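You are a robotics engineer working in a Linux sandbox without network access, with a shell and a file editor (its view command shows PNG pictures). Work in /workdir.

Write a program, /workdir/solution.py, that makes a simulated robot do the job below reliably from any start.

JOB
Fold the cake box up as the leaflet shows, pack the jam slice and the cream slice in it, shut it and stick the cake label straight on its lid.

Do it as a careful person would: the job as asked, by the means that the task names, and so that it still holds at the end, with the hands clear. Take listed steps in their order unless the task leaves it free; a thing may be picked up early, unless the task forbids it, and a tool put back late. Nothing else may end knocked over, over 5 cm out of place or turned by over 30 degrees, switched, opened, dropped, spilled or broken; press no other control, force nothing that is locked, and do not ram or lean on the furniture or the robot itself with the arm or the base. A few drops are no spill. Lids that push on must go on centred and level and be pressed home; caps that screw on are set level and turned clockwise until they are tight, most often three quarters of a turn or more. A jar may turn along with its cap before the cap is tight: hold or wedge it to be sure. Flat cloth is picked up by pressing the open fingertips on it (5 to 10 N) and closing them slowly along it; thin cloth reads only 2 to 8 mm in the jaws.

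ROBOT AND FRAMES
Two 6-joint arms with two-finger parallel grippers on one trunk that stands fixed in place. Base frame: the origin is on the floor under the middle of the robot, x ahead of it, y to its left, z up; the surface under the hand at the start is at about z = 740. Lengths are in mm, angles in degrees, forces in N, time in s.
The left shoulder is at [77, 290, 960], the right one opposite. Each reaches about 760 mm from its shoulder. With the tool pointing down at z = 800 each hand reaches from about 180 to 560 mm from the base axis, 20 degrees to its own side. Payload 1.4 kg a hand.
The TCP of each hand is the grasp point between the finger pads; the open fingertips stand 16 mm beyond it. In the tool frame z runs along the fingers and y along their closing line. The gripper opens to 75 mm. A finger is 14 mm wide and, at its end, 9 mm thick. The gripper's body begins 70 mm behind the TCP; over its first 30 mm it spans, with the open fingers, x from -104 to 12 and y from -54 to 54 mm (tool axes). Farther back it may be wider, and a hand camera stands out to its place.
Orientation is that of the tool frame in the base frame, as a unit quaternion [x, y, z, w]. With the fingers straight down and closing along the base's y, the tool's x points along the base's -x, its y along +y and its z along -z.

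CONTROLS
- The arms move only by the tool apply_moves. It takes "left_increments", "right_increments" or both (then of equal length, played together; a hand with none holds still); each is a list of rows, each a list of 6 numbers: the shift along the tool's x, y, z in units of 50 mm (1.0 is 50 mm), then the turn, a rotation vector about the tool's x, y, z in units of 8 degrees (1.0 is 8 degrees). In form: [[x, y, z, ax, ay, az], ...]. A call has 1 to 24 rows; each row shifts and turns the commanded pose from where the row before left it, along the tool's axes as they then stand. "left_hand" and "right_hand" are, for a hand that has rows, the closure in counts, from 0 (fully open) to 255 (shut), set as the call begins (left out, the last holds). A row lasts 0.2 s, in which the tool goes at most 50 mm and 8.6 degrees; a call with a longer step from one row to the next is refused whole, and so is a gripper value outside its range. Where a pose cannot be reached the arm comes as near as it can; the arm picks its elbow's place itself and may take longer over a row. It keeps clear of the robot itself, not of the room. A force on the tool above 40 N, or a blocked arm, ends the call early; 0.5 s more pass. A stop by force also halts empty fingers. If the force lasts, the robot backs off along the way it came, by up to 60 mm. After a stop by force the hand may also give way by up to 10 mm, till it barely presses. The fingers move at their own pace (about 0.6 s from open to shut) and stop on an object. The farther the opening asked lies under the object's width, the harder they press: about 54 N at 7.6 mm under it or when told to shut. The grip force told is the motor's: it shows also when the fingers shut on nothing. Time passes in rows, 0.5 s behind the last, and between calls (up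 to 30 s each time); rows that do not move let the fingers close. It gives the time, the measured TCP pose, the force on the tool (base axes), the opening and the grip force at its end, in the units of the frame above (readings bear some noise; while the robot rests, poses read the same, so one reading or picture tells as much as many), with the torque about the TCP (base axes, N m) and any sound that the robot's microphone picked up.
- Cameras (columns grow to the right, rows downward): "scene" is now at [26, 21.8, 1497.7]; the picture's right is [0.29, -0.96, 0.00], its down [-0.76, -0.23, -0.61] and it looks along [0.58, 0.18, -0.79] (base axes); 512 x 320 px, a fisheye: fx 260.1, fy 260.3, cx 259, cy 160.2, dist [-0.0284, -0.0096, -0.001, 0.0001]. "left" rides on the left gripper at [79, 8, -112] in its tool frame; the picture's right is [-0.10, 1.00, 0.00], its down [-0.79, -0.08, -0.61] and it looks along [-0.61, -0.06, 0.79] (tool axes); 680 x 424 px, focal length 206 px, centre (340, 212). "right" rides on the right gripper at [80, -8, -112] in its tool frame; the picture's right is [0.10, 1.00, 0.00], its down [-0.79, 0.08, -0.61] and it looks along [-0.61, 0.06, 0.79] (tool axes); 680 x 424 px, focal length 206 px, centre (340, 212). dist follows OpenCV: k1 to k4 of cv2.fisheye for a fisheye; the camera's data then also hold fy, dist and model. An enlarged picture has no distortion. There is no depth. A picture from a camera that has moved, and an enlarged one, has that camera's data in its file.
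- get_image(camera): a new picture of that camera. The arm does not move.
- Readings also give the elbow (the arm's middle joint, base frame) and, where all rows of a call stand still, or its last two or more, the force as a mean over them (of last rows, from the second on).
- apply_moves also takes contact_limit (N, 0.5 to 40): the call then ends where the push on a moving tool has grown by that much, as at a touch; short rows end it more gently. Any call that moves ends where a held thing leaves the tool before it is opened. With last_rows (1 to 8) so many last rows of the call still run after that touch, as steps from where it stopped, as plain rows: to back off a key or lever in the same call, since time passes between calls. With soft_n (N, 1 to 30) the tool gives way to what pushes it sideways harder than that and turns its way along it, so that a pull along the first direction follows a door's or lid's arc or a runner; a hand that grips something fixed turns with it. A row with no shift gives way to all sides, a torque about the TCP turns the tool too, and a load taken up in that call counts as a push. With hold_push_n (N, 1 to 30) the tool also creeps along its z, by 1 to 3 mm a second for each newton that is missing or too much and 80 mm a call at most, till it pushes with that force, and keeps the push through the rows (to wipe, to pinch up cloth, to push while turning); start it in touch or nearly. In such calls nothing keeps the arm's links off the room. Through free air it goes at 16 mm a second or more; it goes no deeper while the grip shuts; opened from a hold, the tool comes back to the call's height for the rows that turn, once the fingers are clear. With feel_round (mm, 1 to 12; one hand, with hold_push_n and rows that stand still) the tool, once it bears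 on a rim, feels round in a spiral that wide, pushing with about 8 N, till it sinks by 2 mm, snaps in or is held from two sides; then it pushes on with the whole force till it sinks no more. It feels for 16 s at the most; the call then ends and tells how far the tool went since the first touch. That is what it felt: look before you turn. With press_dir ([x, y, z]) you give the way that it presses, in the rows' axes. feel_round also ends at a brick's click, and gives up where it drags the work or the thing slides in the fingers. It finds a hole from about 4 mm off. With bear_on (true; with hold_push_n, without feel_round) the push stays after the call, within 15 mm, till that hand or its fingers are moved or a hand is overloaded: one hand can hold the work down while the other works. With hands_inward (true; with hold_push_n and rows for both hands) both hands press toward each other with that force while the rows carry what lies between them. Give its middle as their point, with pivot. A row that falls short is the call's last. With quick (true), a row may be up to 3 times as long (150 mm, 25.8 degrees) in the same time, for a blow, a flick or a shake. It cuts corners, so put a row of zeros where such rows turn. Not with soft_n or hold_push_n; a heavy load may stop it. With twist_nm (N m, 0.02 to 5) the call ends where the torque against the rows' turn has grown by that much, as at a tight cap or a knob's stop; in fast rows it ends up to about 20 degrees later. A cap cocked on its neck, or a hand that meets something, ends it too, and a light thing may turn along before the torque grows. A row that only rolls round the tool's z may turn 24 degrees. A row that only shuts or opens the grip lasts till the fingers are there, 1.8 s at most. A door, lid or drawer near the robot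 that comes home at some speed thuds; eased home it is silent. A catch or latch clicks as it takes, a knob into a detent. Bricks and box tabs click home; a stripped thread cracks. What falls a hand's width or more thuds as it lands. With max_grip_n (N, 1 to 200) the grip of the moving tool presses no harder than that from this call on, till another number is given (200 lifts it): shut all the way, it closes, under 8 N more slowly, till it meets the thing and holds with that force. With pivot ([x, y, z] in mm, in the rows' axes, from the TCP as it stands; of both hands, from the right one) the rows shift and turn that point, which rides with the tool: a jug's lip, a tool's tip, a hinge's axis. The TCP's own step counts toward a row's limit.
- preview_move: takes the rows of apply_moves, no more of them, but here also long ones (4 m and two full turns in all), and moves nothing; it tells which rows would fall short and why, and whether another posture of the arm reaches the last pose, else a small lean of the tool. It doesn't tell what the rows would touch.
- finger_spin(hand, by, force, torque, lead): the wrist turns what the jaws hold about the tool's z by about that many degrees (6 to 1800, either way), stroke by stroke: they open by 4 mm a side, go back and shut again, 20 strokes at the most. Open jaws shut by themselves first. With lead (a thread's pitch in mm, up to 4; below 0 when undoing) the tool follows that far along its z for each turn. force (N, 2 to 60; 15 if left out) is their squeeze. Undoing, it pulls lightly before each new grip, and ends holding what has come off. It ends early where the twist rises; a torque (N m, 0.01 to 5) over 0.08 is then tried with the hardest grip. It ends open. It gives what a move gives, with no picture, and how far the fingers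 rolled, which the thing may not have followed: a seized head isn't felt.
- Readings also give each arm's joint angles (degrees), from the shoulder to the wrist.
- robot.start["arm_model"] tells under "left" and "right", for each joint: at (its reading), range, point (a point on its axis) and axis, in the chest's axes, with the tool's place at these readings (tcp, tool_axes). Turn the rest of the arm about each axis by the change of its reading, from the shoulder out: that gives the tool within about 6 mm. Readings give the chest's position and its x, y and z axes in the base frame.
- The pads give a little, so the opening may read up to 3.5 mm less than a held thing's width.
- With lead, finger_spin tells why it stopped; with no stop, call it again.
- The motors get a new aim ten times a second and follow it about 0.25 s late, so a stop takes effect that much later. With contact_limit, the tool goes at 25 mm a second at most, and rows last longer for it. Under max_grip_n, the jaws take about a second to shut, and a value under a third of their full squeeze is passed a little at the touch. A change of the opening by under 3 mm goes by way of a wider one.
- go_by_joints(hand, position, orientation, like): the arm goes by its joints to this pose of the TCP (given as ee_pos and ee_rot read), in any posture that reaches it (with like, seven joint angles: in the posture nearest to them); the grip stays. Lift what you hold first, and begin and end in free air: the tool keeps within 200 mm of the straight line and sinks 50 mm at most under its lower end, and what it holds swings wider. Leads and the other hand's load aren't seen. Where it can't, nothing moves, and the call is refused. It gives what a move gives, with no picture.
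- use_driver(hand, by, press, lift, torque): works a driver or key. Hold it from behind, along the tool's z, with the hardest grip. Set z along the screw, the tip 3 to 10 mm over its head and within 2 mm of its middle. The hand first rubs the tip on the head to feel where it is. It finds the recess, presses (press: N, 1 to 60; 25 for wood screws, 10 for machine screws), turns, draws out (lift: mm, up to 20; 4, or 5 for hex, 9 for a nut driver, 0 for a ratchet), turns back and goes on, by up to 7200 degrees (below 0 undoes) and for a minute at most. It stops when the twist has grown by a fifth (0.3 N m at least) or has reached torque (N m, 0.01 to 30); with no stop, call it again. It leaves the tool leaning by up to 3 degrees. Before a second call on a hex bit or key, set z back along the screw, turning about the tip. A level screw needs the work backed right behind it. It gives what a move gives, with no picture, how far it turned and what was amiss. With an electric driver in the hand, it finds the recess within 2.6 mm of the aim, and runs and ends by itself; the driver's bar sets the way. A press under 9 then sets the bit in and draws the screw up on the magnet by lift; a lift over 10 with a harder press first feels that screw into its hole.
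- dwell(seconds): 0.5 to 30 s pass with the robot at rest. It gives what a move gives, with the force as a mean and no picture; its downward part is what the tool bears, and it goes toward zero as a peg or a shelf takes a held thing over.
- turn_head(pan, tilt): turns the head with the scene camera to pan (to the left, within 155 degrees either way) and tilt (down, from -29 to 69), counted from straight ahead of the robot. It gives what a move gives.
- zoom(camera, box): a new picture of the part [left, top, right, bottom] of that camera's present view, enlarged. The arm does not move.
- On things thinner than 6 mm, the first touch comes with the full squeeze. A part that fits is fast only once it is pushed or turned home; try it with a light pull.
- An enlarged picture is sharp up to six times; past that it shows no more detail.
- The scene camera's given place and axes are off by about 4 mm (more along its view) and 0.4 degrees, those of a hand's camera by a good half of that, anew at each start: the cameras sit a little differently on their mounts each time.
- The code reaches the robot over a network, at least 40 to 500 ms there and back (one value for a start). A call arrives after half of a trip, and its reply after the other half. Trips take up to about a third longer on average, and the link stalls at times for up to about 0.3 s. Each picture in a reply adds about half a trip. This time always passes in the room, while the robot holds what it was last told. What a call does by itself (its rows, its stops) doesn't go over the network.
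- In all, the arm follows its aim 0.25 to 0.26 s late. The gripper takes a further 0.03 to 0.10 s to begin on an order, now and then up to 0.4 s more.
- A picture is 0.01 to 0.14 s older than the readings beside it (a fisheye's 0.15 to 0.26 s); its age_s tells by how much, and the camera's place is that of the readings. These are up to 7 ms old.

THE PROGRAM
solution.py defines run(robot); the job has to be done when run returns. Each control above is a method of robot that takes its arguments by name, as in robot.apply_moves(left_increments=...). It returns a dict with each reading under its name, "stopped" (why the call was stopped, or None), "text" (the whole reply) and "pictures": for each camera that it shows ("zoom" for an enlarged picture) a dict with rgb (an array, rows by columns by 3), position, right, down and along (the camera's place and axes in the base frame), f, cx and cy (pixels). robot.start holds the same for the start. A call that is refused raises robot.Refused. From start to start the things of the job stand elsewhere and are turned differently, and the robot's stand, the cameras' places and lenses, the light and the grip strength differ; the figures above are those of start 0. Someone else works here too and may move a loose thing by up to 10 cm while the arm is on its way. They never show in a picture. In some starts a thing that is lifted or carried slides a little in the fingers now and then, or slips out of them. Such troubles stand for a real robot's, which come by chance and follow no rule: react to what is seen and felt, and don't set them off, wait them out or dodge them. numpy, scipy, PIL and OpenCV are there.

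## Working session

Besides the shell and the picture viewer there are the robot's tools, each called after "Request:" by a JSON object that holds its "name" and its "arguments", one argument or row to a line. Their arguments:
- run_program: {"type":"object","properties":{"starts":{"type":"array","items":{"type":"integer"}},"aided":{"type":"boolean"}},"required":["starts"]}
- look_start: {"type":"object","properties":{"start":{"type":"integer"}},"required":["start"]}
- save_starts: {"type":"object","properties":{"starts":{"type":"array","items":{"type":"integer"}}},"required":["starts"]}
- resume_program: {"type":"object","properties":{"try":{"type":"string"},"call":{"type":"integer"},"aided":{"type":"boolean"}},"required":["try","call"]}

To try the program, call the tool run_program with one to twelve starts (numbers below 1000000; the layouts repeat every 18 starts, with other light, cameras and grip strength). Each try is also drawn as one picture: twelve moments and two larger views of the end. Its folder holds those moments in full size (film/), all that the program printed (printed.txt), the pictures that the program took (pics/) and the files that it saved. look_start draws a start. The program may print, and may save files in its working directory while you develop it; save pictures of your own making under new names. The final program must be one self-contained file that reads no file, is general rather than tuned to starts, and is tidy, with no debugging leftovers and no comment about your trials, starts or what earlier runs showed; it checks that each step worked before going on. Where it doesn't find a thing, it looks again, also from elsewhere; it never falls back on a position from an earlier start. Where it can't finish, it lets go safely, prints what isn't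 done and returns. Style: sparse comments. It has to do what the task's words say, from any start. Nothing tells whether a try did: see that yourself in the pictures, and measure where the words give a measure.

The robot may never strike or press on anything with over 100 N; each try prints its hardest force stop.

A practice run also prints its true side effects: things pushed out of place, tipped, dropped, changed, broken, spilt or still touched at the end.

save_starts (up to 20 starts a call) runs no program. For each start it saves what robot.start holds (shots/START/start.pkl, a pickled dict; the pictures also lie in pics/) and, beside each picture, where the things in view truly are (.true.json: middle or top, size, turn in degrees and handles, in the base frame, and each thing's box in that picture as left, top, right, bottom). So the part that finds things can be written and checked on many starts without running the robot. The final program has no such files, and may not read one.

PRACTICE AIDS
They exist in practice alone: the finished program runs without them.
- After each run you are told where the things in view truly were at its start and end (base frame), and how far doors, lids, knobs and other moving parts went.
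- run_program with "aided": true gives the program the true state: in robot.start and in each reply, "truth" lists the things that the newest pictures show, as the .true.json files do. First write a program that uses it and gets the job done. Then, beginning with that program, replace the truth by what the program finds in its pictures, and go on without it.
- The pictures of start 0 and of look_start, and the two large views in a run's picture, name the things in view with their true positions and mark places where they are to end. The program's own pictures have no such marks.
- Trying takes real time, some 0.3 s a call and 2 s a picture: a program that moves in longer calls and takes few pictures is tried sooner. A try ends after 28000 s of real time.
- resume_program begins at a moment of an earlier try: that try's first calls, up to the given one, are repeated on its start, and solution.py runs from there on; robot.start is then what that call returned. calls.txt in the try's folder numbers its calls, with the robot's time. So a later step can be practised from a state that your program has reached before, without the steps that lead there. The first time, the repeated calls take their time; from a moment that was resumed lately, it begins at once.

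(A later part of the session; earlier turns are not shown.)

Request:
{"name": "run_program", "arguments": {
  "starts": [0,1,2,3,4,7,8,9,11,12,13,14],
  "aided": true
}}

```text
start 0: the program ran to its end; ended at 822 s after 519 calls; force stops 0; side effects: none; picture: runs/087_start0/film.png
truly, at the start (base frame, mm): cake box middle [426.0, -38.0, 741.0], turned -120.0 degrees; jam slice middle [343.0, 174.0, 753.0], turned -146.0 degrees; cake box inside top [430.0, -40.0, 742.0], turned -120.0 degrees; cream slice middle [386.0, 272.0, 753.0], turned -6.0 degrees; cake label middle [473.0, -425.0, 815.0], turned -106.0 degrees; cake box right wall top middle [357.0, -160.0, 741.0], turned to -0.0 degrees (shut 90.0, open 0.0); cake box right inner wall middle [343.0, -184.0, 741.0], turned to -0.0 degrees (shut 90.0, open 0.0); cake box right outer wall middle [371.0, -135.0, 741.0], turned to -0.0 degrees (shut 90.0, open 0.0); cake box right back ear middle [436.0, -162.0, 741.0], turned to 0.0 degrees (shut 90.0, open 0.0); cake box right front ear middle [314.0, -93.0, 741.0], turned to -0.0 degrees (shut 90.0, open 0.0); cake box left front ear middle [416.0, 86.0, 741.0], turned to -0.0 degrees (shut 90.0, open 0.0); cake box front wall middle [364.0, -2.0, 741.0], turned to 0.0 degrees (shut 90.0, open 0.0); cake box right lid wing middle [504.0, -193.0, 741.0], turned to 0.0 degrees (shut 90.0, open 0.0); cake box back wall middle [489.0, -73.0, 741.0], turned to -0.0 degrees (shut 90.0, open 0.0); cake box left outer wall middle [481.0, 60.0, 741.0], turned to -0.0 degrees (shut 90.0, open 0.0); cake box left wall top middle [495.0, 84.0, 741.0], turned to -0.0 degrees (shut 90.0, open 0.0)
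truly, at the end (base frame, mm): cake box middle [383.0, -72.0, 741.0], turned -89.0 degrees; jam slice middle [379.0, -96.0, 755.0], turned 178.0 degrees; cake box inside top [387.0, -72.0, 742.0], turned -89.0 degrees; cream slice middle [376.0, -37.0, 755.0], turned -3.0 degrees; cake label middle [473.0, -425.0, 815.0], turned -106.0 degrees; cake box right lid wing middle [389.0, -148.0, 814.0], turned to 97.1 degrees (shut 90.0, open 0.0); cake box right wall top middle [384.0, -156.0, 793.0], turned to 95.4 degrees (shut 90.0, open 0.0); cake box right front ear middle [356.0, -156.0, 766.0], turned to 89.3 degrees (shut 90.0, open 0.0); cake box right outer wall middle [384.0, -158.0, 767.0], turned to 89.5 degrees (shut 90.0, open 0.0); cake box right inner wall middle [384.0, -153.0, 767.0], turned to 83.8 degrees (shut 90.0, open 0.0); cake box tuck flap middle [352.0, -73.0, 869.0], turned to 24.1 degrees (shut 90.0, open 0.0); cake box lid middle [403.0, -72.0, 826.0], turned to 45.9 degrees (shut 90.0, open 0.0); cake box front wall middle [335.0, -73.0, 767.0], turned to 86.6 degrees (shut 90.0, open 0.0); cake box back wall middle [431.0, -72.0, 767.0], turned to 85.9 degrees (shut 90.0, open 0.0); label feeder middle [519.0, -438.0, 777.0], turned -106.0 degrees; cake box left wall top middle [382.0, 11.0, 793.0], turned to 89.7 degrees (shut 90.0, open 0.0)
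truly, parts that move: cake box right wall top turns from 90 (shut) to 0 (open) degrees: -0 at the start, -0 to 148.8 on the way, 95.4 at the end; cake box right inner wall turns from 90 (shut) to 0 (open) degrees: -0 at the start, -0 to 107.3 on the way, 83.8 at the end; cake box right outer wall turns from 90 (shut) to 0 (open) degrees: -0 at the start, -0.3 to 90.4 on the way, 89.5 at the end; cake box right back ear turns from 90 (shut) to 0 (open) degrees: 0 at the start, -20 to 172 on the way, 89.3 at the end; cake box right front ear turns from 90 (shut) to 0 (open) degrees: -0 at the start, -55.5 to 172 on the way, 89.3 at the end; cake box left front ear turns from 90 (shut) to 0 (open) degrees: -0 at the start, -55.5 to 172 on the way, 89.3 at the end; cake box front wall turns from 90 (shut) to 0 (open) degrees: 0 at the start, 0 to 158.2 on the way, 86.6 at the end; cake box right lid wing turns from 90 (shut) to 0 (open) degrees: 0 at the start, 0 to 172 on the way, 97.1 at the end
519; 822; ; pack@372: the jam slice is not in the fingers; shut_lid@502: hinge l stands at 66 degrees; shut_lid@505: the box has been moved; shut_lid@515: the box has been moved; Not done: shutting the box, sticking the label on (the box has been moved)

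start 1: the program ran to its end; ended at 928 s after 658 calls; force stops 1, the hardest at 40 N; side effects: none; picture: runs/087_start1/film.png
truly, at the start (base frame, mm): cake box middle [476.0, -134.0, 741.0], turned -90.0 degrees; jam slice middle [411.0, 244.0, 753.0], turned 110.0 degrees; cake box inside top [480.0, -134.0, 742.0], turned -90.0 degrees; cream slice middle [523.0, 289.0, 753.0], turned -120.0 degrees; cake label middle [497.0, -486.0, 815.0], turned -68.0 degrees; cake box front wall middle [404.0, -134.0, 741.0], turned to 0.0 degrees (shut 90.0, open 0.0); cake box right front ear middle [406.0, -237.0, 741.0], turned to -0.0 degrees (shut 90.0, open 0.0); cake box left front ear middle [405.0, -31.0, 741.0], turned to -0.0 degrees (shut 90.0, open 0.0); cake box right outer wall middle [477.0, -246.0, 741.0], turned to -0.0 degrees (shut 90.0, open 0.0); cake box right wall top middle [477.0, -274.0, 741.0], turned to -0.0 degrees (shut 90.0, open 0.0); cake box left outer wall middle [475.0, -22.0, 741.0], turned to -0.0 degrees (shut 90.0, open 0.0); cake box right inner wall middle [477.0, -302.0, 741.0], turned to -0.0 degrees (shut 90.0, open 0.0); cake box left wall top middle [475.0, 6.0, 741.0], turned to -0.0 degrees (shut 90.0, open 0.0); cake box left inner wall middle [474.0, 34.0, 741.0], turned to -0.0 degrees (shut 90.0, open 0.0); cake box back wall middle [548.0, -133.0, 741.0], turned to -0.0 degrees (shut 90.0, open 0.0); cake box right back ear middle [547.0, -236.0, 741.0], turned to 0.0 degrees (shut 90.0, open 0.0)
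truly, at the end (base frame, mm): cake box middle [388.0, -44.0, 741.0], turned -91.0 degrees; cream slice middle [385.0, -11.0, 755.0], turned 179.0 degrees; cake label middle [383.0, -78.0, 792.0], turned -91.0 degrees; cake box right wall top middle [386.0, -128.0, 793.0], turned to 90.6 degrees (shut 90.0, open 0.0); cake box right front ear middle [358.0, -127.0, 766.0], turned to 89.3 degrees (shut 90.0, open 0.0); cake box right outer wall middle [386.0, -130.0, 767.0], turned to 89.4 degrees (shut 90.0, open 0.0); cake box right inner wall middle [386.0, -125.0, 768.0], turned to 88.6 degrees (shut 90.0, open 0.0); cake box right lid wing middle [389.0, -119.0, 772.0], turned to 97.6 degrees (shut 90.0, open 0.0); cake box lid middle [391.0, -44.0, 791.0], turned to 94.6 degrees (shut 90.0, open 0.0); cake box left wall top middle [390.0, 40.0, 793.0], turned to 89.5 degrees (shut 90.0, open 0.0); cake box front wall middle [341.0, -43.0, 767.0], turned to 86.9 degrees (shut 90.0, open 0.0); cake box tuck flap middle [345.0, -43.0, 766.0], turned to 84.5 degrees (shut 90.0, open 0.0); cake box left front ear middle [363.0, 40.0, 766.0], turned to 89.3 degrees (shut 90.0, open 0.0); cake box left outer wall middle [390.0, 42.0, 767.0], turned to 89.4 degrees (shut 90.0, open 0.0); cake box left inner wall middle [390.0, 37.0, 768.0], turned to 89.7 degrees (shut 90.0, open 0.0); cake box left lid wing middle [393.0, 31.0, 772.0], turned to 96.8 degrees (shut 90.0, open 0.0)
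truly, parts that move: cake box front wall turns from 90 (shut) to 0 (open) degrees: 0 at the start, 0 to 153.1 on the way, 86.9 at the end; cake box right front ear turns from 90 (shut) to 0 (open) degrees: -0 at the start, -37.1 to 172 on the way, 89.3 at the end; cake box left front ear turns from 90 (shut) to 0 (open) degrees: -0 at the start, -37.1 to 172 on the way, 89.3 at the end; cake box right outer wall turns from 90 (shut) to 0 (open) degrees: -0 at the start, -0.7 to 90.2 on the way, 89.4 at the end; cake box right wall top turns from 90 (shut) to 0 (open) degrees: -0 at the start, -0 to 146.4 on the way, 90.6 at the end; cake box left outer wall turns from 90 (shut) to 0 (open) degrees: -0 at the start, -0.6 to 91.5 on the way, 89.4 at the end; cake box right inner wall turns from 90 (shut) to 0 (open) degrees: -0 at the start, -0 to 106.6 on the way, 88.6 at the end; cake box left wall top turns from 90 (shut) to 0 (open) degrees: -0 at the start, -0 to 138.7 on the way, 89.5 at the end
658; 928; ; shut_lid@480: hinge l stands at 78 degrees; shut_lid@483: the box has been moved; lay_label@572: the label has stayed on the feeder; lay_label@610: the label is not on the lid

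start 2: the program ran to its end; ended at 848 s after 547 calls; force stops 0; side effects: none; picture: runs/087_start2/film.png
truly, at the start (base frame, mm): cake box middle [313.0, -47.0, 741.0], turned -83.0 degrees; jam slice middle [420.0, 278.0, 753.0], turned -59.0 degrees; cake box inside top [317.0, -47.0, 742.0], turned -83.0 degrees; cream slice middle [436.0, 150.0, 753.0], turned 60.0 degrees; cake label middle [436.0, -386.0, 815.0], turned -119.0 degrees; cake box left inner wall middle [293.0, 120.0, 741.0], turned to -0.0 degrees (shut 90.0, open 0.0); cake box left wall top middle [297.0, 92.0, 741.0], turned to -0.0 degrees (shut 90.0, open 0.0); cake box left outer wall middle [300.0, 64.0, 741.0], turned to -0.0 degrees (shut 90.0, open 0.0); cake box left back ear middle [371.0, 64.0, 741.0], turned to 0.0 degrees (shut 90.0, open 0.0); cake box left front ear middle [231.0, 47.0, 741.0], turned to -0.0 degrees (shut 90.0, open 0.0); cake box right outer wall middle [327.0, -158.0, 741.0], turned to -0.0 degrees (shut 90.0, open 0.0); cake box left lid wing middle [445.0, 66.0, 741.0], turned to 0.0 degrees (shut 90.0, open 0.0); cake box right front ear middle [256.0, -158.0, 741.0], turned to -0.0 degrees (shut 90.0, open 0.0); cake box right wall top middle [330.0, -186.0, 741.0], turned to -0.0 degrees (shut 90.0, open 0.0); cake box right back ear middle [395.0, -141.0, 741.0], turned to 0.0 degrees (shut 90.0, open 0.0); cake box front wall middle [242.0, -56.0, 741.0], turned to 0.0 degrees (shut 90.0, open 0.0)
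truly, at the end (base frame, mm): 
truly, parts that move: cake box left inner wall turns from 90 (shut) to 0 (open) degrees: -0 at the start, -0.1 to 107.1 on the way, 88.3 at the end; cake box left wall top turns from 90 (shut) to 0 (open) degrees: -0 at the start, -0 to 147.7 on the way, 90.9 at the end; cake box left outer wall turns from 90 (shut) to 0 (open) degrees: -0 at the start, -0.5 to 90.3 on the way, 89.4 at the end; cake box left back ear turns from 90 (shut) to 0 (open) degrees: 0 at the start, -35.5 to 172 on the way, 89.3 at the end; cake box left front ear turns from 90 (shut) to 0 (open) degrees: -0 at the start, -58.2 to 172 on the way, 89.3 at the end; cake box right outer wall turns from 90 (shut) to 0 (open) degrees: -0 at the start, -0.1 to 90.3 on the way, 89.4 at the end; cake box left lid wing turns from 90 (shut) to 0 (open) degrees: 0 at the start, 0 to 172 on the way, 95.5 at the end; cake box right front ear turns from 90 (shut) to 0 (open) degrees: -0 at the start, -58.2 to 172 on the way, 89.3 at the end
547; 848; ; lay_label@515: the label is not on the lid; lay_label@532: the cake label is not to be seen; lay_label@546: the cake label is not to be seen; Not done: sticking the label on (the cake label is not to be seen)

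start 3: the program ran to its end; ended at 865 s after 596 calls; force stops 0; side effects: none; picture: runs/087_start3/film.png
truly, at the start (base frame, mm): cake box middle [407.0, -41.0, 741.0], turned -89.0 degrees; jam slice middle [354.0, 199.0, 753.0], turned -63.0 degrees; cake box inside top [411.0, -41.0, 742.0], turned -89.0 degrees; cream slice middle [621.0, 228.0, 753.0], turned -139.0 degrees; cake label middle [468.0, -371.0, 815.0], turned -108.0 degrees; cake box right front ear middle [339.0, -145.0, 741.0], turned to -0.0 degrees (shut 90.0, open 0.0); cake box left front ear middle [335.0, 61.0, 741.0], turned to -0.0 degrees (shut 90.0, open 0.0); cake box right outer wall middle [409.0, -153.0, 741.0], turned to -0.0 degrees (shut 90.0, open 0.0); cake box right wall top middle [409.0, -181.0, 741.0], turned to -0.0 degrees (shut 90.0, open 0.0); cake box front wall middle [335.0, -42.0, 741.0], turned to 0.0 degrees (shut 90.0, open 0.0); cake box right inner wall middle [410.0, -209.0, 741.0], turned to -0.0 degrees (shut 90.0, open 0.0); cake box left outer wall middle [405.0, 71.0, 741.0], turned to -0.0 degrees (shut 90.0, open 0.0); cake box left wall top middle [405.0, 99.0, 741.0], turned to -0.0 degrees (shut 90.0, open 0.0); cake box left inner wall middle [404.0, 127.0, 741.0], turned to -0.0 degrees (shut 90.0, open 0.0); cake box right back ear middle [479.0, -143.0, 741.0], turned to 0.0 degrees (shut 90.0, open 0.0); cake box left back ear middle [475.0, 63.0, 741.0], turned to 0.0 degrees (shut 90.0, open 0.0)
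truly, at the end (base frame, mm): cream slice middle [356.0, 7.0, 755.0], turned 178.0 degrees; cake label middle [416.0, -353.0, 740.0], turned -108.0 degrees; cake box right wall top middle [354.0, -104.0, 793.0], turned to 92.1 degrees (shut 90.0, open 0.0); cake box right outer wall middle [354.0, -106.0, 767.0], turned to 89.4 degrees (shut 90.0, open 0.0); cake box right lid wing middle [360.0, -95.0, 772.0], turned to 97.7 degrees (shut 90.0, open 0.0); cake box left wall top middle [360.0, 64.0, 793.0], turned to 91.2 degrees (shut 90.0, open 0.0); cake box left inner wall middle [360.0, 61.0, 768.0], turned to 88.0 degrees (shut 90.0, open 0.0); label feeder middle [513.0, -386.0, 777.0], turned -108.0 degrees; cake box lid middle [363.0, -20.0, 791.0], turned to 97.7 degrees (shut 90.0, open 0.0); cake box front wall middle [310.0, -18.0, 767.0], turned to 87.6 degrees (shut 90.0, open 0.0); cake box tuck flap middle [316.0, -18.0, 766.0], turned to 81.0 degrees (shut 90.0, open 0.0); cake box back wall middle [405.0, -22.0, 767.0], turned to 84.9 degrees (shut 90.0, open 0.0)
truly, parts that move: cake box right front ear turns from 90 (shut) to 0 (open) degrees: -0 at the start, -48.3 to 172 on the way, 89.3 at the end; cake box left front ear turns from 90 (shut) to 0 (open) degrees: -0 at the start, -48.3 to 172 on the way, 89.3 at the end; cake box right outer wall turns from 90 (shut) to 0 (open) degrees: -0 at the start, -0.4 to 90 on the way, 89.4 at the end; cake box right wall top turns from 90 (shut) to 0 (open) degrees: -0 at the start, -0 to 147.6 on the way, 92.1 at the end; cake box front wall turns from 90 (shut) to 0 (open) degrees: 0 at the start, 0 to 156.2 on the way, 87.6 at the end; cake box right inner wall turns from 90 (shut) to 0 (open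) degrees: -0 at the start, -0.5 to 100.7 on the way, 87.1 at the end; cake box left outer wall turns from 90 (shut) to 0 (open) degrees: -0 at the start, -0.4 to 90.5 on the way, 89.4 at the end; cake box left wall top turns from 90 (shut) to 0 (open) degrees: -0 at the start, -0 to 145.6 on the way, 91.2 at the end
596; 865; ; ear@329: hinge lfe stands at 4 degrees; ear@352: hinge lfe stands at 6 degrees; lay_label@564: the label is not on the lid; lay_label@581: the cake label is not to be seen; lay_label@595: the cake label is not to be seen; Not done: sticking the label on (the cake label is not to be seen)

start 4: the program ran to its end; ended at 809 s after 520 calls; force stops 0; side effects: none; picture: runs/087_start4/film.png
truly, at the start (base frame, mm): cake box middle [460.0, 22.0, 741.0], turned -63.0 degrees; jam slice middle [529.0, 290.0, 753.0], turned -35.0 degrees; cake box inside top [464.0, 23.0, 742.0], turned -63.0 degrees; cream slice middle [421.0, 293.0, 753.0], turned 67.0 degrees; cake label middle [502.0, -325.0, 815.0], turned -66.0 degrees; cake box left inner wall middle [385.0, 172.0, 741.0], turned to -0.0 degrees (shut 90.0, open 0.0); cake box left wall top middle [397.0, 147.0, 741.0], turned to -0.0 degrees (shut 90.0, open 0.0); cake box left outer wall middle [410.0, 122.0, 741.0], turned to -0.0 degrees (shut 90.0, open 0.0); cake box front wall middle [396.0, -10.0, 741.0], turned to 0.0 degrees (shut 90.0, open 0.0); cake box right front ear middle [443.0, -102.0, 741.0], turned to -0.0 degrees (shut 90.0, open 0.0); cake box left front ear middle [351.0, 82.0, 741.0], turned to -0.0 degrees (shut 90.0, open 0.0); cake box left back ear middle [477.0, 145.0, 741.0], turned to 0.0 degrees (shut 90.0, open 0.0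); cake box right outer wall middle [510.0, -78.0, 741.0], turned to -0.0 degrees (shut 90.0, open 0.0); cake box left lid wing middle [545.0, 172.0, 741.0], turned to 0.0 degrees (shut 90.0, open 0.0); cake box right wall top middle [523.0, -104.0, 741.0], turned to -0.0 degrees (shut 90.0, open 0.0); cake box right inner wall middle [535.0, -129.0, 741.0], turned to -0.0 degrees (shut 90.0, open 0.0)
truly, at the end (base frame, mm): cake box middle [380.0, 68.0, 741.0], turned -88.0 degrees; jam slice middle [377.0, 35.0, 755.0], turned -1.0 degrees; cake box inside top [384.0, 68.0, 742.0], turned -88.0 degrees; cream slice middle [377.0, 98.0, 755.0], turned -178.0 degrees; cake label middle [377.0, 40.0, 792.0], turned -89.0 degrees; cake box left wall top middle [377.0, 152.0, 793.0], turned to 96.5 degrees (shut 90.0, open 0.0); cake box left front ear middle [350.0, 150.0, 766.0], turned to 89.3 degrees (shut 90.0, open 0.0); cake box left outer wall middle [377.0, 154.0, 767.0], turned to 89.5 degrees (shut 90.0, open 0.0); cake box left inner wall middle [378.0, 149.0, 767.0], turned to 82.7 degrees (shut 90.0, open 0.0); cake box left lid wing middle [383.0, 144.0, 772.0], turned to 94.8 degrees (shut 90.0, open 0.0); cake box left back ear middle [406.0, 152.0, 767.0], turned to 89.3 degrees (shut 90.0, open 0.0); cake box lid middle [385.0, 68.0, 791.0], turned to 96.9 degrees (shut 90.0, open 0.0); cake box front wall middle [333.0, 66.0, 767.0], turned to 86.8 degrees (shut 90.0, open 0.0); cake box tuck flap middle [338.0, 66.0, 766.0], turned to 81.9 degrees (shut 90.0, open 0.0); label feeder middle [545.0, -306.0, 777.0], turned -66.0 degrees; cake box back wall middle [428.0, 69.0, 767.0], turned to 85.7 degrees (shut 90.0, open 0.0)
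truly, parts that move: cake box left inner wall turns from 90 (shut) to 0 (open) degrees: -0 at the start, -2.6 to 103.5 on the way, 82.7 at the end; cake box left wall top turns from 90 (shut) to 0 (open) degrees: -0 at the start, -0 to 151.8 on the way, 96.5 at the end; cake box left outer wall turns from 90 (shut) to 0 (open) degrees: -0 at the start, -0.8 to 89.9 on the way, 89.5 at the end; cake box front wall turns from 90 (shut) to 0 (open) degrees: 0 at the start, 0 to 154.7 on the way, 86.8 at the end; cake box right front ear turns from 90 (shut) to 0 (open) degrees: -0 at the start, -44.1 to 172 on the way, 89.3 at the end; cake box left front ear turns from 90 (shut) to 0 (open) degrees: -0 at the start, -44.1 to 172 on the way, 89.3 at the end; cake box left back ear turns from 90 (shut) to 0 (open) degrees: 0 at the start, -28 to 172 on the way, 89.3 at the end; cake box right outer wall turns from 90 (shut) to 0 (open) degrees: -0 at the start, -0.6 to 90.4 on the way, 89.4 at the end
520; 808;

start 7: the program ran to its end; ended at 802 s after 512 calls; force stops 0; side effects: none; picture: runs/087_start7/film.png
truly, at the start (base frame, mm): cake box middle [379.0, -127.0, 741.0], turned 55.0 degrees; jam slice middle [387.0, 147.0, 753.0], turned -86.0 degrees; cake box inside top [376.0, -125.0, 742.0], turned 55.0 degrees; cream slice middle [286.0, 151.0, 753.0], turned -1.0 degrees; cake label middle [322.0, -426.0, 815.0], turned -68.0 degrees; cake box left wall top middle [299.0, -242.0, 741.0], turned to -0.0 degrees (shut 90.0, open 0.0); cake box left inner wall middle [283.0, -264.0, 741.0], turned to 0.0 degrees (shut 90.0, open 0.0); cake box right lid wing middle [317.0, 35.0, 741.0], turned to 0.0 degrees (shut 90.0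, open 0.0); cake box left outer wall middle [315.0, -219.0, 741.0], turned to -0.0 degrees (shut 90.0, open 0.0); cake box left front ear middle [378.0, -252.0, 741.0], turned to -0.0 degrees (shut 90.0, open 0.0); cake box tuck flap middle [207.0, -6.0, 741.0], turned to -0.0 degrees (shut 90.0, open 0.0); cake box lid middle [262.0, -45.0, 741.0], turned to -0.0 degrees (shut 90.0, open 0.0); cake box left back ear middle [263.0, -171.0, 741.0], turned to 0.0 degrees (shut 90.0, open 0.0); cake box right back ear middle [381.0, -2.0, 741.0], turned to 0.0 degrees (shut 90.0, open 0.0); label feeder middle [367.0, -408.0, 777.0], turned -68.0 degrees; cake box back wall middle [320.0, -86.0, 741.0], turned to -0.0 degrees (shut 90.0, open 0.0)
truly, at the end (base frame, mm): jam slice middle [366.0, -71.0, 755.0], turned -3.0 degrees; cream slice middle [364.0, -5.0, 755.0], turned 2.0 degrees; cake label middle [322.0, -426.0, 815.0], turned -68.0 degrees; label feeder middle [367.0, -408.0, 777.0], turned -68.0 degrees; cake box right wall top middle [364.0, -127.0, 793.0], turned to 91.0 degrees (shut 90.0, open 0.0); cake box right front ear middle [336.0, -126.0, 766.0], turned to 89.3 degrees (shut 90.0, open 0.0); cake box right lid wing middle [366.0, -118.0, 783.0], turned to 97.5 degrees (shut 90.0, open 0.0); cake box right outer wall middle [363.0, -129.0, 767.0], turned to 89.4 degrees (shut 90.0, open 0.0); cake box right inner wall middle [364.0, -124.0, 768.0], turned to 88.2 degrees (shut 90.0, open 0.0); cake box right back ear middle [392.0, -128.0, 767.0], turned to 89.3 degrees (shut 90.0, open 0.0); cake box tuck flap middle [325.0, -41.0, 787.0], turned to 90.8 degrees (shut 90.0, open 0.0); cake box lid middle [373.0, -43.0, 801.0], turned to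 84.3 degrees (shut 90.0, open 0.0); cake box left wall top middle [369.0, 41.0, 793.0], turned to 90.8 degrees (shut 90.0, open 0.0); cake box front wall middle [319.0, -41.0, 767.0], turned to 86.5 degrees (shut 90.0, open 0.0); cake box left outer wall middle [370.0, 43.0, 767.0], turned to 89.4 degrees (shut 90.0, open 0.0); cake box left lid wing middle [371.0, 34.0, 783.0], turned to 92.2 degrees (shut 90.0, open 0.0)
truly, parts that move: cake box left wall top turns from 90 (shut) to 0 (open) degrees: -0 at the start, -0 to 148.9 on the way, 90.8 at the end; cake box left inner wall turns from 90 (shut) to 0 (open) degrees: 0 at the start, -0.1 to 106.5 on the way, 88.4 at the end; cake box right lid wing turns from 90 (shut) to 0 (open) degrees: 0 at the start, 0 to 172 on the way, 97.5 at the end; cake box left outer wall turns from 90 (shut) to 0 (open) degrees: -0 at the start, -0.7 to 90 on the way, 89.4 at the end; cake box left front ear turns from 90 (shut) to 0 (open) degrees: -0 at the start, -47.7 to 172 on the way, 89.3 at the end; cake box tuck flap turns from 90 (shut) to 0 (open) degrees: -0 at the start, -0 to 134.2 on the way, 90.8 at the end; cake box lid turns from 90 (shut) to 0 (open) degrees: -0 at the start, -123.1 to 98 on the way, 84.3 at the end; cake box left back ear turns from 90 (shut) to 0 (open) degrees: 0 at the start, -27.9 to 172 on the way, 89.3 at the end
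512; 802; ; shut_lid@497: hinge l stands at 79 degrees; shut_lid@500: the box has been moved; shut_lid@508: the box has been moved; Not done: shutting the box, sticking the label on (the box has been moved)

start 8: the program ran to its end; ended at 549 s after 321 calls; force stops 0; side effects: none; picture: runs/087_start8/film.png
truly, at the start (base frame, mm): cake box middle [346.0, -60.0, 741.0], turned -92.0 degrees; jam slice middle [418.0, 227.0, 753.0], turned 145.0 degrees; cake box inside top [350.0, -60.0, 742.0], turned -92.0 degrees; cream slice middle [318.0, 160.0, 755.0], turned 158.0 degrees; cake label middle [471.0, -385.0, 815.0], turned -67.0 degrees; cake box right outer wall middle [341.0, -172.0, 741.0], turned to -0.0 degrees (shut 90.0, open 0.0); cake box right wall top middle [340.0, -200.0, 741.0], turned to -0.0 degrees (shut 90.0, open 0.0); cake box right back ear middle [412.0, -165.0, 741.0], turned to 0.0 degrees (shut 90.0, open 0.0); cake box right inner wall middle [339.0, -227.0, 741.0], turned to -0.0 degrees (shut 90.0, open 0.0); cake box right front ear middle [272.0, -160.0, 741.0], turned to -0.0 degrees (shut 90.0, open 0.0); cake box back wall middle [418.0, -62.0, 741.0], turned to -0.0 degrees (shut 90.0, open 0.0); cake box right lid wing middle [486.0, -161.0, 741.0], turned to 0.0 degrees (shut 90.0, open 0.0); cake box front wall middle [274.0, -57.0, 741.0], turned to -0.0 degrees (shut 90.0, open 0.0); cake box lid middle [488.0, -65.0, 741.0], turned to -0.0 degrees (shut 90.0, open 0.0); cake box left front ear middle [279.0, 46.0, 741.0], turned to -0.0 degrees (shut 90.0, open 0.0); cake box left wall top middle [351.0, 81.0, 741.0], turned to -0.0 degrees (shut 90.0, open 0.0)
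truly, at the end (base frame, mm): cake box middle [369.0, -9.0, 741.0], turned -90.0 degrees; jam slice middle [490.0, 379.0, 753.0], turned -180.0 degrees; cake box inside top [373.0, -9.0, 742.0], turned -90.0 degrees; cream slice middle [401.0, 326.0, 753.0], turned -180.0 degrees; cake label middle [471.0, -385.0, 815.0], turned -67.0 degrees; cake box left inner wall middle [368.0, 136.0, 770.0], turned to 2.6 degrees (shut 90.0, open 0.0); cake box right wall top middle [369.0, -92.0, 793.0], turned to 91.8 degrees (shut 90.0, open 0.0); cake box left wall top middle [368.0, 130.0, 744.0], turned to 74.8 degrees (shut 90.0, open 0.0); cake box right front ear middle [341.0, -92.0, 767.0], turned to 89.3 degrees (shut 90.0, open 0.0); cake box left front ear middle [310.0, 91.0, 764.0], turned to -31.5 degrees (shut 90.0, open 0.0); cake box right outer wall middle [369.0, -95.0, 767.0], turned to 89.4 degrees (shut 90.0, open 0.0); cake box right inner wall middle [369.0, -89.0, 768.0], turned to 87.4 degrees (shut 90.0, open 0.0); cake box right back ear middle [397.0, -92.0, 766.0], turned to 89.3 degrees (shut 90.0, open 0.0); cake box left outer wall middle [369.0, 103.0, 741.0], turned to 0.1 degrees (shut 90.0, open 0.0); cake box right lid wing middle [455.0, -83.0, 825.0], turned to 99.1 degrees (shut 90.0, open 0.0); label feeder middle [516.0, -366.0, 777.0], turned -67.0 degrees
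truly, parts that move: cake box right outer wall turns from 90 (shut) to 0 (open) degrees: -0 at the start, -0.2 to 89.8 on the way, 89.4 at the end; cake box right wall top turns from 90 (shut) to 0 (open) degrees: -0 at the start, -0 to 142.5 on the way, 91.8 at the end; cake box right back ear turns from 90 (shut) to 0 (open) degrees: 0 at the start, -13.9 to 172 on the way, 89.3 at the end; cake box right inner wall turns from 90 (shut) to 0 (open) degrees: -0 at the start, -0 to 101.4 on the way, 87.4 at the end; cake box right front ear turns from 90 (shut) to 0 (open) degrees: -0 at the start, -47.5 to 172 on the way, 89.3 at the end; cake box back wall turns from 90 (shut) to 0 (open) degrees: -0 at the start, -0.1 to 151.6 on the way, 88.2 at the end; cake box right lid wing turns from 90 (shut) to 0 (open) degrees: 0 at the start, 0 to 172 on the way, 99.1 at the end; cake box front wall turns from 90 (shut) to 0 (open) degrees: -0 at the start, -0 to 156 on the way, 84.6 at the end
321; 549; ; ear@301: the box has been moved; ear@309: the box has been moved; ear@317: the box has been moved; Not done: folding the box, packing the slices, shutting the box, sticking the label on (the box has been moved)

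start 9: the program ran to its end; ended at 773 s after 523 calls; force stops 0; side effects: none; picture: runs/087_start9/film.png
truly, at the start (base frame, mm): cake box middle [426.0, -101.0, 741.0], turned -87.0 degrees; jam slice middle [325.0, 173.0, 753.0], turned 31.0 degrees; cake box inside top [430.0, -101.0, 742.0], turned -87.0 degrees; cream slice middle [491.0, 178.0, 753.0], turned 36.0 degrees; cake label middle [411.0, -347.0, 815.0], turned -123.0 degrees; cake box right front ear middle [361.0, -208.0, 741.0], turned to -0.0 degrees (shut 90.0, open 0.0); cake box front wall middle [354.0, -105.0, 741.0], turned to 0.0 degrees (shut 90.0, open 0.0); cake box right outer wall middle [432.0, -213.0, 741.0], turned to 0.0 degrees (shut 90.0, open 0.0); cake box right wall top middle [433.0, -241.0, 741.0], turned to -0.0 degrees (shut 90.0, open 0.0); cake box left inner wall middle [417.0, 67.0, 741.0], turned to -0.0 degrees (shut 90.0, open 0.0); cake box right inner wall middle [435.0, -269.0, 741.0], turned to -0.0 degrees (shut 90.0, open 0.0); cake box left front ear middle [350.0, -2.0, 741.0], turned to -0.0 degrees (shut 90.0, open 0.0); cake box left wall top middle [419.0, 39.0, 741.0], turned to -0.0 degrees (shut 90.0, open 0.0); cake box right back ear middle [502.0, -200.0, 741.0], turned to 0.0 degrees (shut 90.0, open 0.0); cake box left outer wall middle [420.0, 11.0, 741.0], turned to 0.0 degrees (shut 90.0, open 0.0); cake box back wall middle [498.0, -97.0, 741.0], turned to -0.0 degrees (shut 90.0, open 0.0)
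truly, at the end (base frame, mm): cake box middle [360.0, -5.0, 741.0], turned -88.0 degrees; cream slice middle [361.0, 26.0, 755.0], turned 4.0 degrees; cake label middle [366.0, -29.0, 792.0], turned -88.0 degrees; label feeder middle [451.0, -374.0, 777.0], turned -123.0 degrees; cake box right wall top middle [363.0, -89.0, 793.0], turned to 90.0 degrees (shut 90.0, open 0.0); cake box left wall top middle [357.0, 79.0, 793.0], turned to 91.7 degrees (shut 90.0, open 0.0); cake box right front ear middle [335.0, -90.0, 766.0], turned to 89.3 degrees (shut 90.0, open 0.0); cake box right outer wall middle [363.0, -91.0, 767.0], turned to 89.4 degrees (shut 90.0, open 0.0); cake box right inner wall middle [363.0, -86.0, 768.0], turned to 89.2 degrees (shut 90.0, open 0.0); cake box left front ear middle [329.0, 77.0, 766.0], turned to 89.3 degrees (shut 90.0, open 0.0); cake box left outer wall middle [357.0, 81.0, 767.0], turned to 89.4 degrees (shut 90.0, open 0.0); cake box right lid wing middle [369.0, -80.0, 772.0], turned to 97.1 degrees (shut 90.0, open 0.0); cake box left inner wall middle [357.0, 76.0, 768.0], turned to 87.5 degrees (shut 90.0, open 0.0); cake box right back ear middle [392.0, -88.0, 767.0], turned to 89.3 degrees (shut 90.0, open 0.0); cake box left lid wing middle [363.0, 71.0, 772.0], turned to 93.9 degrees (shut 90.0, open 0.0); cake box left back ear middle [386.0, 80.0, 767.0], turned to 89.3 degrees (shut 90.0, open 0.0)
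truly, parts that move: cake box right front ear turns from 90 (shut) to 0 (open) degrees: -0 at the start, -44 to 172 on the way, 89.3 at the end; cake box front wall turns from 90 (shut) to 0 (open) degrees: 0 at the start, 0 to 154.8 on the way, 86.1 at the end; cake box right outer wall turns from 90 (shut) to 0 (open) degrees: 0 at the start, -0.5 to 90.4 on the way, 89.4 at the end; cake box right wall top turns from 90 (shut) to 0 (open) degrees: -0 at the start, -0 to 147.3 on the way, 90 at the end; cake box left inner wall turns from 90 (shut) to 0 (open) degrees: -0 at the start, -0 to 107.1 on the way, 87.5 at the end; cake box right inner wall turns from 90 (shut) to 0 (open) degrees: -0 at the start, -0 to 104.7 on the way, 89.2 at the end; cake box left front ear turns from 90 (shut) to 0 (open) degrees: -0 at the start, -44 to 172 on the way, 89.3 at the end; cake box left wall top turns from 90 (shut) to 0 (open) degrees: -0 at the start, -0 to 146.1 on the way, 91.7 at the end
523; 772;

start 11: the program ran to its end; ended at 979 s after 599 calls; force stops 0; side effects: none; picture: runs/087_start11/film.png
truly, at the start (base frame, mm): cake box middle [463.0, -60.0, 741.0], turned 103.0 degrees; jam slice middle [464.0, 190.0, 753.0], turned -115.0 degrees; cake box inside top [459.0, -61.0, 742.0], turned 103.0 degrees; cream slice middle [286.0, 113.0, 753.0], turned 99.0 degrees; cake label middle [452.0, -402.0, 815.0], turned -86.0 degrees; cake box left lid wing middle [345.0, -187.0, 741.0], turned to 0.0 degrees (shut 90.0, open 0.0); cake box right back ear middle [371.0, 24.0, 741.0], turned to 0.0 degrees (shut 90.0, open 0.0); cake box left back ear middle [418.0, -176.0, 741.0], turned to 0.0 degrees (shut 90.0, open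 0.0); cake box right lid wing middle [301.0, 1.0, 741.0], turned to 0.0 degrees (shut 90.0, open 0.0); cake box right inner wall middle [425.0, 103.0, 741.0], turned to -0.0 degrees (shut 90.0, open 0.0); cake box right wall top middle [431.0, 76.0, 741.0], turned to -0.0 degrees (shut 90.0, open 0.0); cake box lid middle [324.0, -92.0, 741.0], turned to -0.0 degrees (shut 90.0, open 0.0); cake box tuck flap middle [258.0, -108.0, 741.0], turned to -0.0 degrees (shut 90.0, open 0.0); cake box right outer wall middle [438.0, 49.0, 741.0], turned to -0.0 degrees (shut 90.0, open 0.0); cake box back wall middle [393.0, -77.0, 741.0], turned to -0.0 degrees (shut 90.0, open 0.0); cake box left outer wall middle [488.0, -169.0, 741.0], turned to -0.0 degrees (shut 90.0, open 0.0)
truly, at the end (base frame, mm): cake box middle [356.0, -111.0, 741.0], turned -112.0 degrees; jam slice middle [349.0, -137.0, 755.0], turned -22.0 degrees; cake box inside top [360.0, -113.0, 742.0], turned -112.0 degrees; cream slice middle [374.0, -75.0, 755.0], turned 158.0 degrees; cake label middle [452.0, -402.0, 815.0], turned -86.0 degrees; cake box right lid wing middle [337.0, -184.0, 815.0], turned to 99.6 degrees (shut 90.0, open 0.0); cake box right wall top middle [325.0, -189.0, 793.0], turned to 86.8 degrees (shut 90.0, open 0.0); cake box right outer wall middle [324.0, -191.0, 767.0], turned to 89.4 degrees (shut 90.0, open 0.0); cake box right back ear middle [353.0, -200.0, 768.0], turned to 89.3 degrees (shut 90.0, open 0.0); cake box right inner wall middle [326.0, -186.0, 768.0], turned to 92.4 degrees (shut 90.0, open 0.0); cake box right front ear middle [297.0, -178.0, 768.0], turned to 89.3 degrees (shut 90.0, open 0.0); cake box tuck flap middle [330.0, -101.0, 862.0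], turned to 45.5 degrees (shut 90.0, open 0.0); cake box lid middle [378.0, -120.0, 827.0], turned to 48.3 degrees (shut 90.0, open 0.0); cake box back wall middle [402.0, -129.0, 767.0], turned to 82.1 degrees (shut 90.0, open 0.0); cake box front wall middle [310.0, -93.0, 766.0], turned to 81.5 degrees (shut 90.0, open 0.0); label feeder middle [500.0, -398.0, 777.0], turned -86.0 degrees
truly, parts that move: cake box left lid wing turns from 90 (shut) to 0 (open) degrees: 0 at the start, 0 to 172 on the way, 88.7 at the end; cake box right back ear turns from 90 (shut) to 0 (open) degrees: 0 at the start, -11.2 to 172 on the way, 89.3 at the end; cake box left back ear turns from 90 (shut) to 0 (open) degrees: 0 at the start, -28.7 to 172 on the way, 89.3 at the end; cake box right lid wing turns from 90 (shut) to 0 (open) degrees: 0 at the start, 0 to 172 on the way, 99.6 at the end; cake box right inner wall turns from 90 (shut) to 0 (open) degrees: -0 at the start, -0 to 110.6 on the way, 92.4 at the end; cake box right wall top turns from 90 (shut) to 0 (open) degrees: -0 at the start, -0 to 148.1 on the way, 86.8 at the end; cake box lid turns from 90 (shut) to 0 (open) degrees: -0 at the start, -123 to 95.6 on the way, 48.3 at the end; cake box tuck flap turns from 90 (shut) to 0 (open) degrees: -0 at the start, -9.6 to 115.1 on the way, 45.5 at the end
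599; 979; ; shut_lid@498: hinge l stands at 67 degrees; shut_lid@589: the box is not clear to see; shut_lid@595: a move was cut short; Not done: shutting the box, sticking the label on (a move was cut short)

start 12: the program ran to its end; ended at 772 s after 509 calls; force stops 0; side effects: none; picture: runs/087_start12/film.png
truly, at the start (base frame, mm): cake box middle [348.0, -58.0, 741.0], turned -117.0 degrees; jam slice middle [409.0, 214.0, 753.0], turned -17.0 degrees; cake box inside top [352.0, -59.0, 742.0], turned -117.0 degrees; cream slice middle [520.0, 174.0, 753.0], turned 35.0 degrees; cake label middle [346.0, -393.0, 815.0], turned -117.0 degrees; cake box right back ear middle [364.0, -181.0, 741.0], turned to 0.0 degrees (shut 90.0, open 0.0); cake box right lid wing middle [432.0, -209.0, 741.0], turned to 0.0 degrees (shut 90.0, open 0.0); cake box right wall top middle [284.0, -182.0, 741.0], turned to -0.0 degrees (shut 90.0, open 0.0); cake box right inner wall middle [272.0, -207.0, 741.0], turned to -0.0 degrees (shut 90.0, open 0.0); cake box right outer wall middle [297.0, -157.0, 741.0], turned to -0.0 degrees (shut 90.0, open 0.0); label feeder middle [388.0, -415.0, 777.0], turned -117.0 degrees; cake box back wall middle [413.0, -90.0, 741.0], turned to -0.0 degrees (shut 90.0, open 0.0); cake box lid middle [476.0, -123.0, 741.0], turned to -0.0 degrees (shut 90.0, open 0.0); cake box left front ear middle [333.0, 66.0, 741.0], turned to -0.0 degrees (shut 90.0, open 0.0); cake box right front ear middle [239.0, -117.0, 741.0], turned to -0.0 degrees (shut 90.0, open 0.0); cake box left wall top middle [412.0, 67.0, 741.0], turned to -0.0 degrees (shut 90.0, open 0.0)
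truly, at the end (base frame, mm): cake box middle [386.0, -70.0, 741.0], turned -107.0 degrees; jam slice middle [373.0, -91.0, 755.0], turned -19.0 degrees; cream slice middle [391.0, -34.0, 755.0], turned -11.0 degrees; cake label middle [346.0, -393.0, 815.0], turned -117.0 degrees; cake box right lid wing middle [364.0, -141.0, 816.0], turned to 97.8 degrees (shut 90.0, open 0.0); cake box right wall top middle [361.0, -150.0, 793.0], turned to 91.6 degrees (shut 90.0, open 0.0); cake box right outer wall middle [360.0, -152.0, 767.0], turned to 89.5 degrees (shut 90.0, open 0.0); cake box right front ear middle [334.0, -141.0, 766.0], turned to 89.3 degrees (shut 90.0, open 0.0); label feeder middle [388.0, -415.0, 777.0], turned -117.0 degrees; cake box right inner wall middle [361.0, -147.0, 768.0], turned to 87.6 degrees (shut 90.0, open 0.0); cake box tuck flap middle [351.0, -59.0, 860.0], turned to 51.2 degrees (shut 90.0, open 0.0); cake box lid middle [400.0, -74.0, 827.0], turned to 39.1 degrees (shut 90.0, open 0.0); cake box front wall middle [341.0, -56.0, 767.0], turned to 87.4 degrees (shut 90.0, open 0.0); cake box back wall middle [429.0, -83.0, 767.0], turned to 91.5 degrees (shut 90.0, open 0.0); cake box left lid wing middle [409.0, 1.0, 816.0], turned to 99.7 degrees (shut 90.0, open 0.0); cake box left wall top middle [411.0, 10.0, 793.0], turned to 90.6 degrees (shut 90.0, open 0.0)
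truly, parts that move: cake box right back ear turns from 90 (shut) to 0 (open) degrees: 0 at the start, -11 to 172 on the way, 89.4 at the end; cake box right lid wing turns from 90 (shut) to 0 (open) degrees: 0 at the start, 0 to 172 on the way, 97.8 at the end; cake box right wall top turns from 90 (shut) to 0 (open) degrees: -0 at the start, -0 to 147.8 on the way, 91.6 at the end; cake box right inner wall turns from 90 (shut) to 0 (open) degrees: -0 at the start, -0 to 105.5 on the way, 87.6 at the end; cake box right outer wall turns from 90 (shut) to 0 (open) degrees: -0 at the start, -0.4 to 90.6 on the way, 89.5 at the end; cake box back wall turns from 90 (shut) to 0 (open) degrees: -0 at the start, -0.1 to 150.3 on the way, 91.5 at the end; cake box lid turns from 90 (shut) to 0 (open) degrees: -0 at the start, -122.6 to 86.7 on the way, 39.1 at the end; cake box left front ear turns from 90 (shut) to 0 (open) degrees: -0 at the start, -46.3 to 172 on the way, 89.3 at the end
509; 772; ; pack@384: the cream slice has been moved; shut_lid@492: hinge l stands at 73 degrees; shut_lid@495: the box has been moved; shut_lid@505: the box has been moved; Not done: shutting the box, sticking the label on (the box has been moved)

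start 13: the program ran to its end; ended at 858 s after 554 calls; force stops 0; side effects: none; picture: runs/087_start13/film.png
truly, at the start (base frame, mm): cake box middle [466.0, -9.0, 741.0], turned -108.0 degrees; jam slice middle [516.0, 182.0, 755.0], turned 4.0 degrees; cake box inside top [470.0, -10.0, 742.0], turned -108.0 degrees; cream slice middle [400.0, 182.0, 753.0], turned 41.0 degrees; cake label middle [414.0, -450.0, 815.0], turned -68.0 degrees; cake box left front ear middle [432.0, 111.0, 741.0], turned to -0.0 degrees (shut 90.0, open 0.0); cake box front wall middle [398.0, 13.0, 741.0], turned to 0.0 degrees (shut 90.0, open 0.0); cake box right front ear middle [368.0, -85.0, 741.0], turned to -0.0 degrees (shut 90.0, open 0.0); cake box right inner wall middle [414.0, -169.0, 741.0], turned to -0.0 degrees (shut 90.0, open 0.0); cake box right wall top middle [423.0, -142.0, 741.0], turned to -0.0 degrees (shut 90.0, open 0.0); cake box left outer wall middle [501.0, 97.0, 741.0], turned to 0.0 degrees (shut 90.0, open 0.0); cake box right outer wall middle [432.0, -116.0, 741.0], turned to -0.0 degrees (shut 90.0, open 0.0); cake box left wall top middle [510.0, 124.0, 741.0], turned to -0.0 degrees (shut 90.0, open 0.0); cake box left inner wall middle [518.0, 151.0, 741.0], turned to -0.0 degrees (shut 90.0, open 0.0); cake box right back ear middle [501.0, -129.0, 741.0], turned to 0.0 degrees (shut 90.0, open 0.0); cake box left back ear middle [565.0, 67.0, 741.0], turned to 0.0 degrees (shut 90.0, open 0.0)
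truly, at the end (base frame, mm): cake box middle [385.0, -18.0, 741.0], turned -91.0 degrees; cream slice middle [382.0, 10.0, 755.0], turned 4.0 degrees; cake label middle [382.0, -46.0, 792.0], turned -91.0 degrees; cake box right wall top middle [384.0, -101.0, 793.0], turned to 89.6 degrees (shut 90.0, open 0.0); cake box right front ear middle [356.0, -101.0, 766.0], turned to 89.3 degrees (shut 90.0, open 0.0); cake box right outer wall middle [384.0, -104.0, 767.0], turned to 89.4 degrees (shut 90.0, open 0.0); cake box right inner wall middle [384.0, -98.0, 768.0], turned to 89.6 degrees (shut 90.0, open 0.0); label feeder middle [459.0, -432.0, 777.0], turned -68.0 degrees; cake box right lid wing middle [390.0, -92.0, 772.0], turned to 99.6 degrees (shut 90.0, open 0.0); cake box right back ear middle [412.0, -102.0, 767.0], turned to 89.3 degrees (shut 90.0, open 0.0); cake box left wall top middle [386.0, 66.0, 793.0], turned to 88.7 degrees (shut 90.0, open 0.0); cake box left front ear middle [358.0, 66.0, 766.0], turned to 89.3 degrees (shut 90.0, open 0.0); cake box left outer wall middle [386.0, 69.0, 767.0], turned to 89.4 degrees (shut 90.0, open 0.0); cake box left inner wall middle [386.0, 63.0, 768.0], turned to 90.5 degrees (shut 90.0, open 0.0); cake box left lid wing middle [392.0, 57.0, 772.0], turned to 98.9 degrees (shut 90.0, open 0.0); cake box left back ear middle [415.0, 66.0, 767.0], turned to 89.3 degrees (shut 90.0, open 0.0)
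truly, parts that move: cake box left front ear turns from 90 (shut) to 0 (open) degrees: -0 at the start, -43.2 to 172 on the way, 89.3 at the end; cake box front wall turns from 90 (shut) to 0 (open) degrees: 0 at the start, 0 to 154.7 on the way, 87.1 at the end; cake box right front ear turns from 90 (shut) to 0 (open) degrees: -0 at the start, -43.2 to 172 on the way, 89.3 at the end; cake box right inner wall turns from 90 (shut) to 0 (open) degrees: -0 at the start, -0.7 to 106.7 on the way, 89.6 at the end; cake box right wall top turns from 90 (shut) to 0 (open) degrees: -0 at the start, -0 to 148.6 on the way, 89.6 at the end; cake box left outer wall turns from 90 (shut) to 0 (open) degrees: 0 at the start, -1.1 to 90.4 on the way, 89.4 at the end; cake box right outer wall turns from 90 (shut) to 0 (open) degrees: -0 at the start, -0.4 to 90 on the way, 89.4 at the end; cake box left wall top turns from 90 (shut) to 0 (open) degrees: -0 at the start, -0 to 133.7 on the way, 88.7 at the end
554; 857; ; slide_box@98: the box did not follow the hand; lay_label@507: the label has stayed on the feeder

start 14: the program ran to its end; ended at 875 s after 531 calls; force stops 1, the hardest at 40 N; side effects: none; picture: runs/087_start14/film.png
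truly, at the start (base frame, mm): cake box middle [442.0, 21.0, 741.0], turned -96.0 degrees; jam slice middle [642.0, 169.0, 753.0], turned 116.0 degrees; cake box inside top [446.0, 21.0, 742.0], turned -96.0 degrees; cream slice middle [507.0, 240.0, 755.0], turned -115.0 degrees; cake label middle [553.0, -289.0, 815.0], turned -89.0 degrees; cake box right front ear middle [362.0, -74.0, 741.0], turned to -0.0 degrees (shut 90.0, open 0.0); cake box left front ear middle [383.0, 131.0, 741.0], turned to -0.0 degrees (shut 90.0, open 0.0); cake box left wall top middle [456.0, 161.0, 741.0], turned to -0.0 degrees (shut 90.0, open 0.0); cake box left inner wall middle [459.0, 188.0, 741.0], turned to -0.0 degrees (shut 90.0, open 0.0); cake box left outer wall middle [454.0, 133.0, 741.0], turned to -0.0 degrees (shut 90.0, open 0.0); cake box right outer wall middle [430.0, -90.0, 741.0], turned to -0.0 degrees (shut 90.0, open 0.0); cake box right wall top middle [428.0, -118.0, 741.0], turned to -0.0 degrees (shut 90.0, open 0.0); cake box right inner wall middle [425.0, -146.0, 741.0], turned to -0.0 degrees (shut 90.0, open 0.0); cake box front wall middle [371.0, 29.0, 741.0], turned to -0.0 degrees (shut 90.0, open 0.0); cake box left back ear middle [522.0, 116.0, 741.0], turned to 0.0 degrees (shut 90.0, open 0.0); cake box right back ear middle [501.0, -89.0, 741.0], turned to 0.0 degrees (shut 90.0, open 0.0)
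truly, at the end (base frame, mm): cake box middle [381.0, 69.0, 741.0], turned -90.0 degrees; jam slice middle [377.0, 35.0, 755.0], turned 176.0 degrees; cake box inside top [385.0, 69.0, 742.0], turned -90.0 degrees; cream slice middle [382.0, 99.0, 755.0], turned 0.0 degrees; cake label middle [378.0, 37.0, 792.0], turned -90.0 degrees; cake box left wall top middle [382.0, 153.0, 793.0], turned to 89.8 degrees (shut 90.0, open 0.0); cake box left front ear middle [354.0, 153.0, 766.0], turned to 89.3 degrees (shut 90.0, open 0.0); cake box left outer wall middle [382.0, 155.0, 767.0], turned to 89.4 degrees (shut 90.0, open 0.0); cake box left inner wall middle [382.0, 150.0, 768.0], turned to 89.4 degrees (shut 90.0, open 0.0); cake box left lid wing middle [387.0, 145.0, 772.0], turned to 95.7 degrees (shut 90.0, open 0.0); cake box left back ear middle [410.0, 153.0, 767.0], turned to 89.3 degrees (shut 90.0, open 0.0); cake box lid middle [387.0, 69.0, 791.0], turned to 97.8 degrees (shut 90.0, open 0.0); cake box front wall middle [334.0, 70.0, 767.0], turned to 86.5 degrees (shut 90.0, open 0.0); cake box tuck flap middle [340.0, 69.0, 766.0], turned to 81.0 degrees (shut 90.0, open 0.0); cake box back wall middle [430.0, 69.0, 767.0], turned to 84.9 degrees (shut 90.0, open 0.0); cake box right wall top middle [381.0, -15.0, 793.0], turned to 90.6 degrees (shut 90.0, open 0.0)
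truly, parts that move: cake box right front ear turns from 90 (shut) to 0 (open) degrees: -0 at the start, -42.1 to 172 on the way, 89.3 at the end; cake box left front ear turns from 90 (shut) to 0 (open) degrees: -0 at the start, -42.1 to 172 on the way, 89.3 at the end; cake box left wall top turns from 90 (shut) to 0 (open) degrees: -0 at the start, -0 to 144.9 on the way, 89.8 at the end; cake box left inner wall turns from 90 (shut) to 0 (open) degrees: -0 at the start, -0.4 to 107.1 on the way, 89.4 at the end; cake box left outer wall turns from 90 (shut) to 0 (open) degrees: -0 at the start, -1.1 to 90 on the way, 89.4 at the end; cake box right outer wall turns from 90 (shut) to 0 (open) degrees: -0 at the start, -0.1 to 90.1 on the way, 89.4 at the end; cake box right wall top turns from 90 (shut) to 0 (open) degrees: -0 at the start, -0 to 146.7 on the way, 90.6 at the end; cake box right inner wall turns from 90 (shut) to 0 (open) degrees: -0 at the start, -0 to 103.9 on the way, 88.6 at the end
531; 874; ; pack@365: the jam slice has been moved
```

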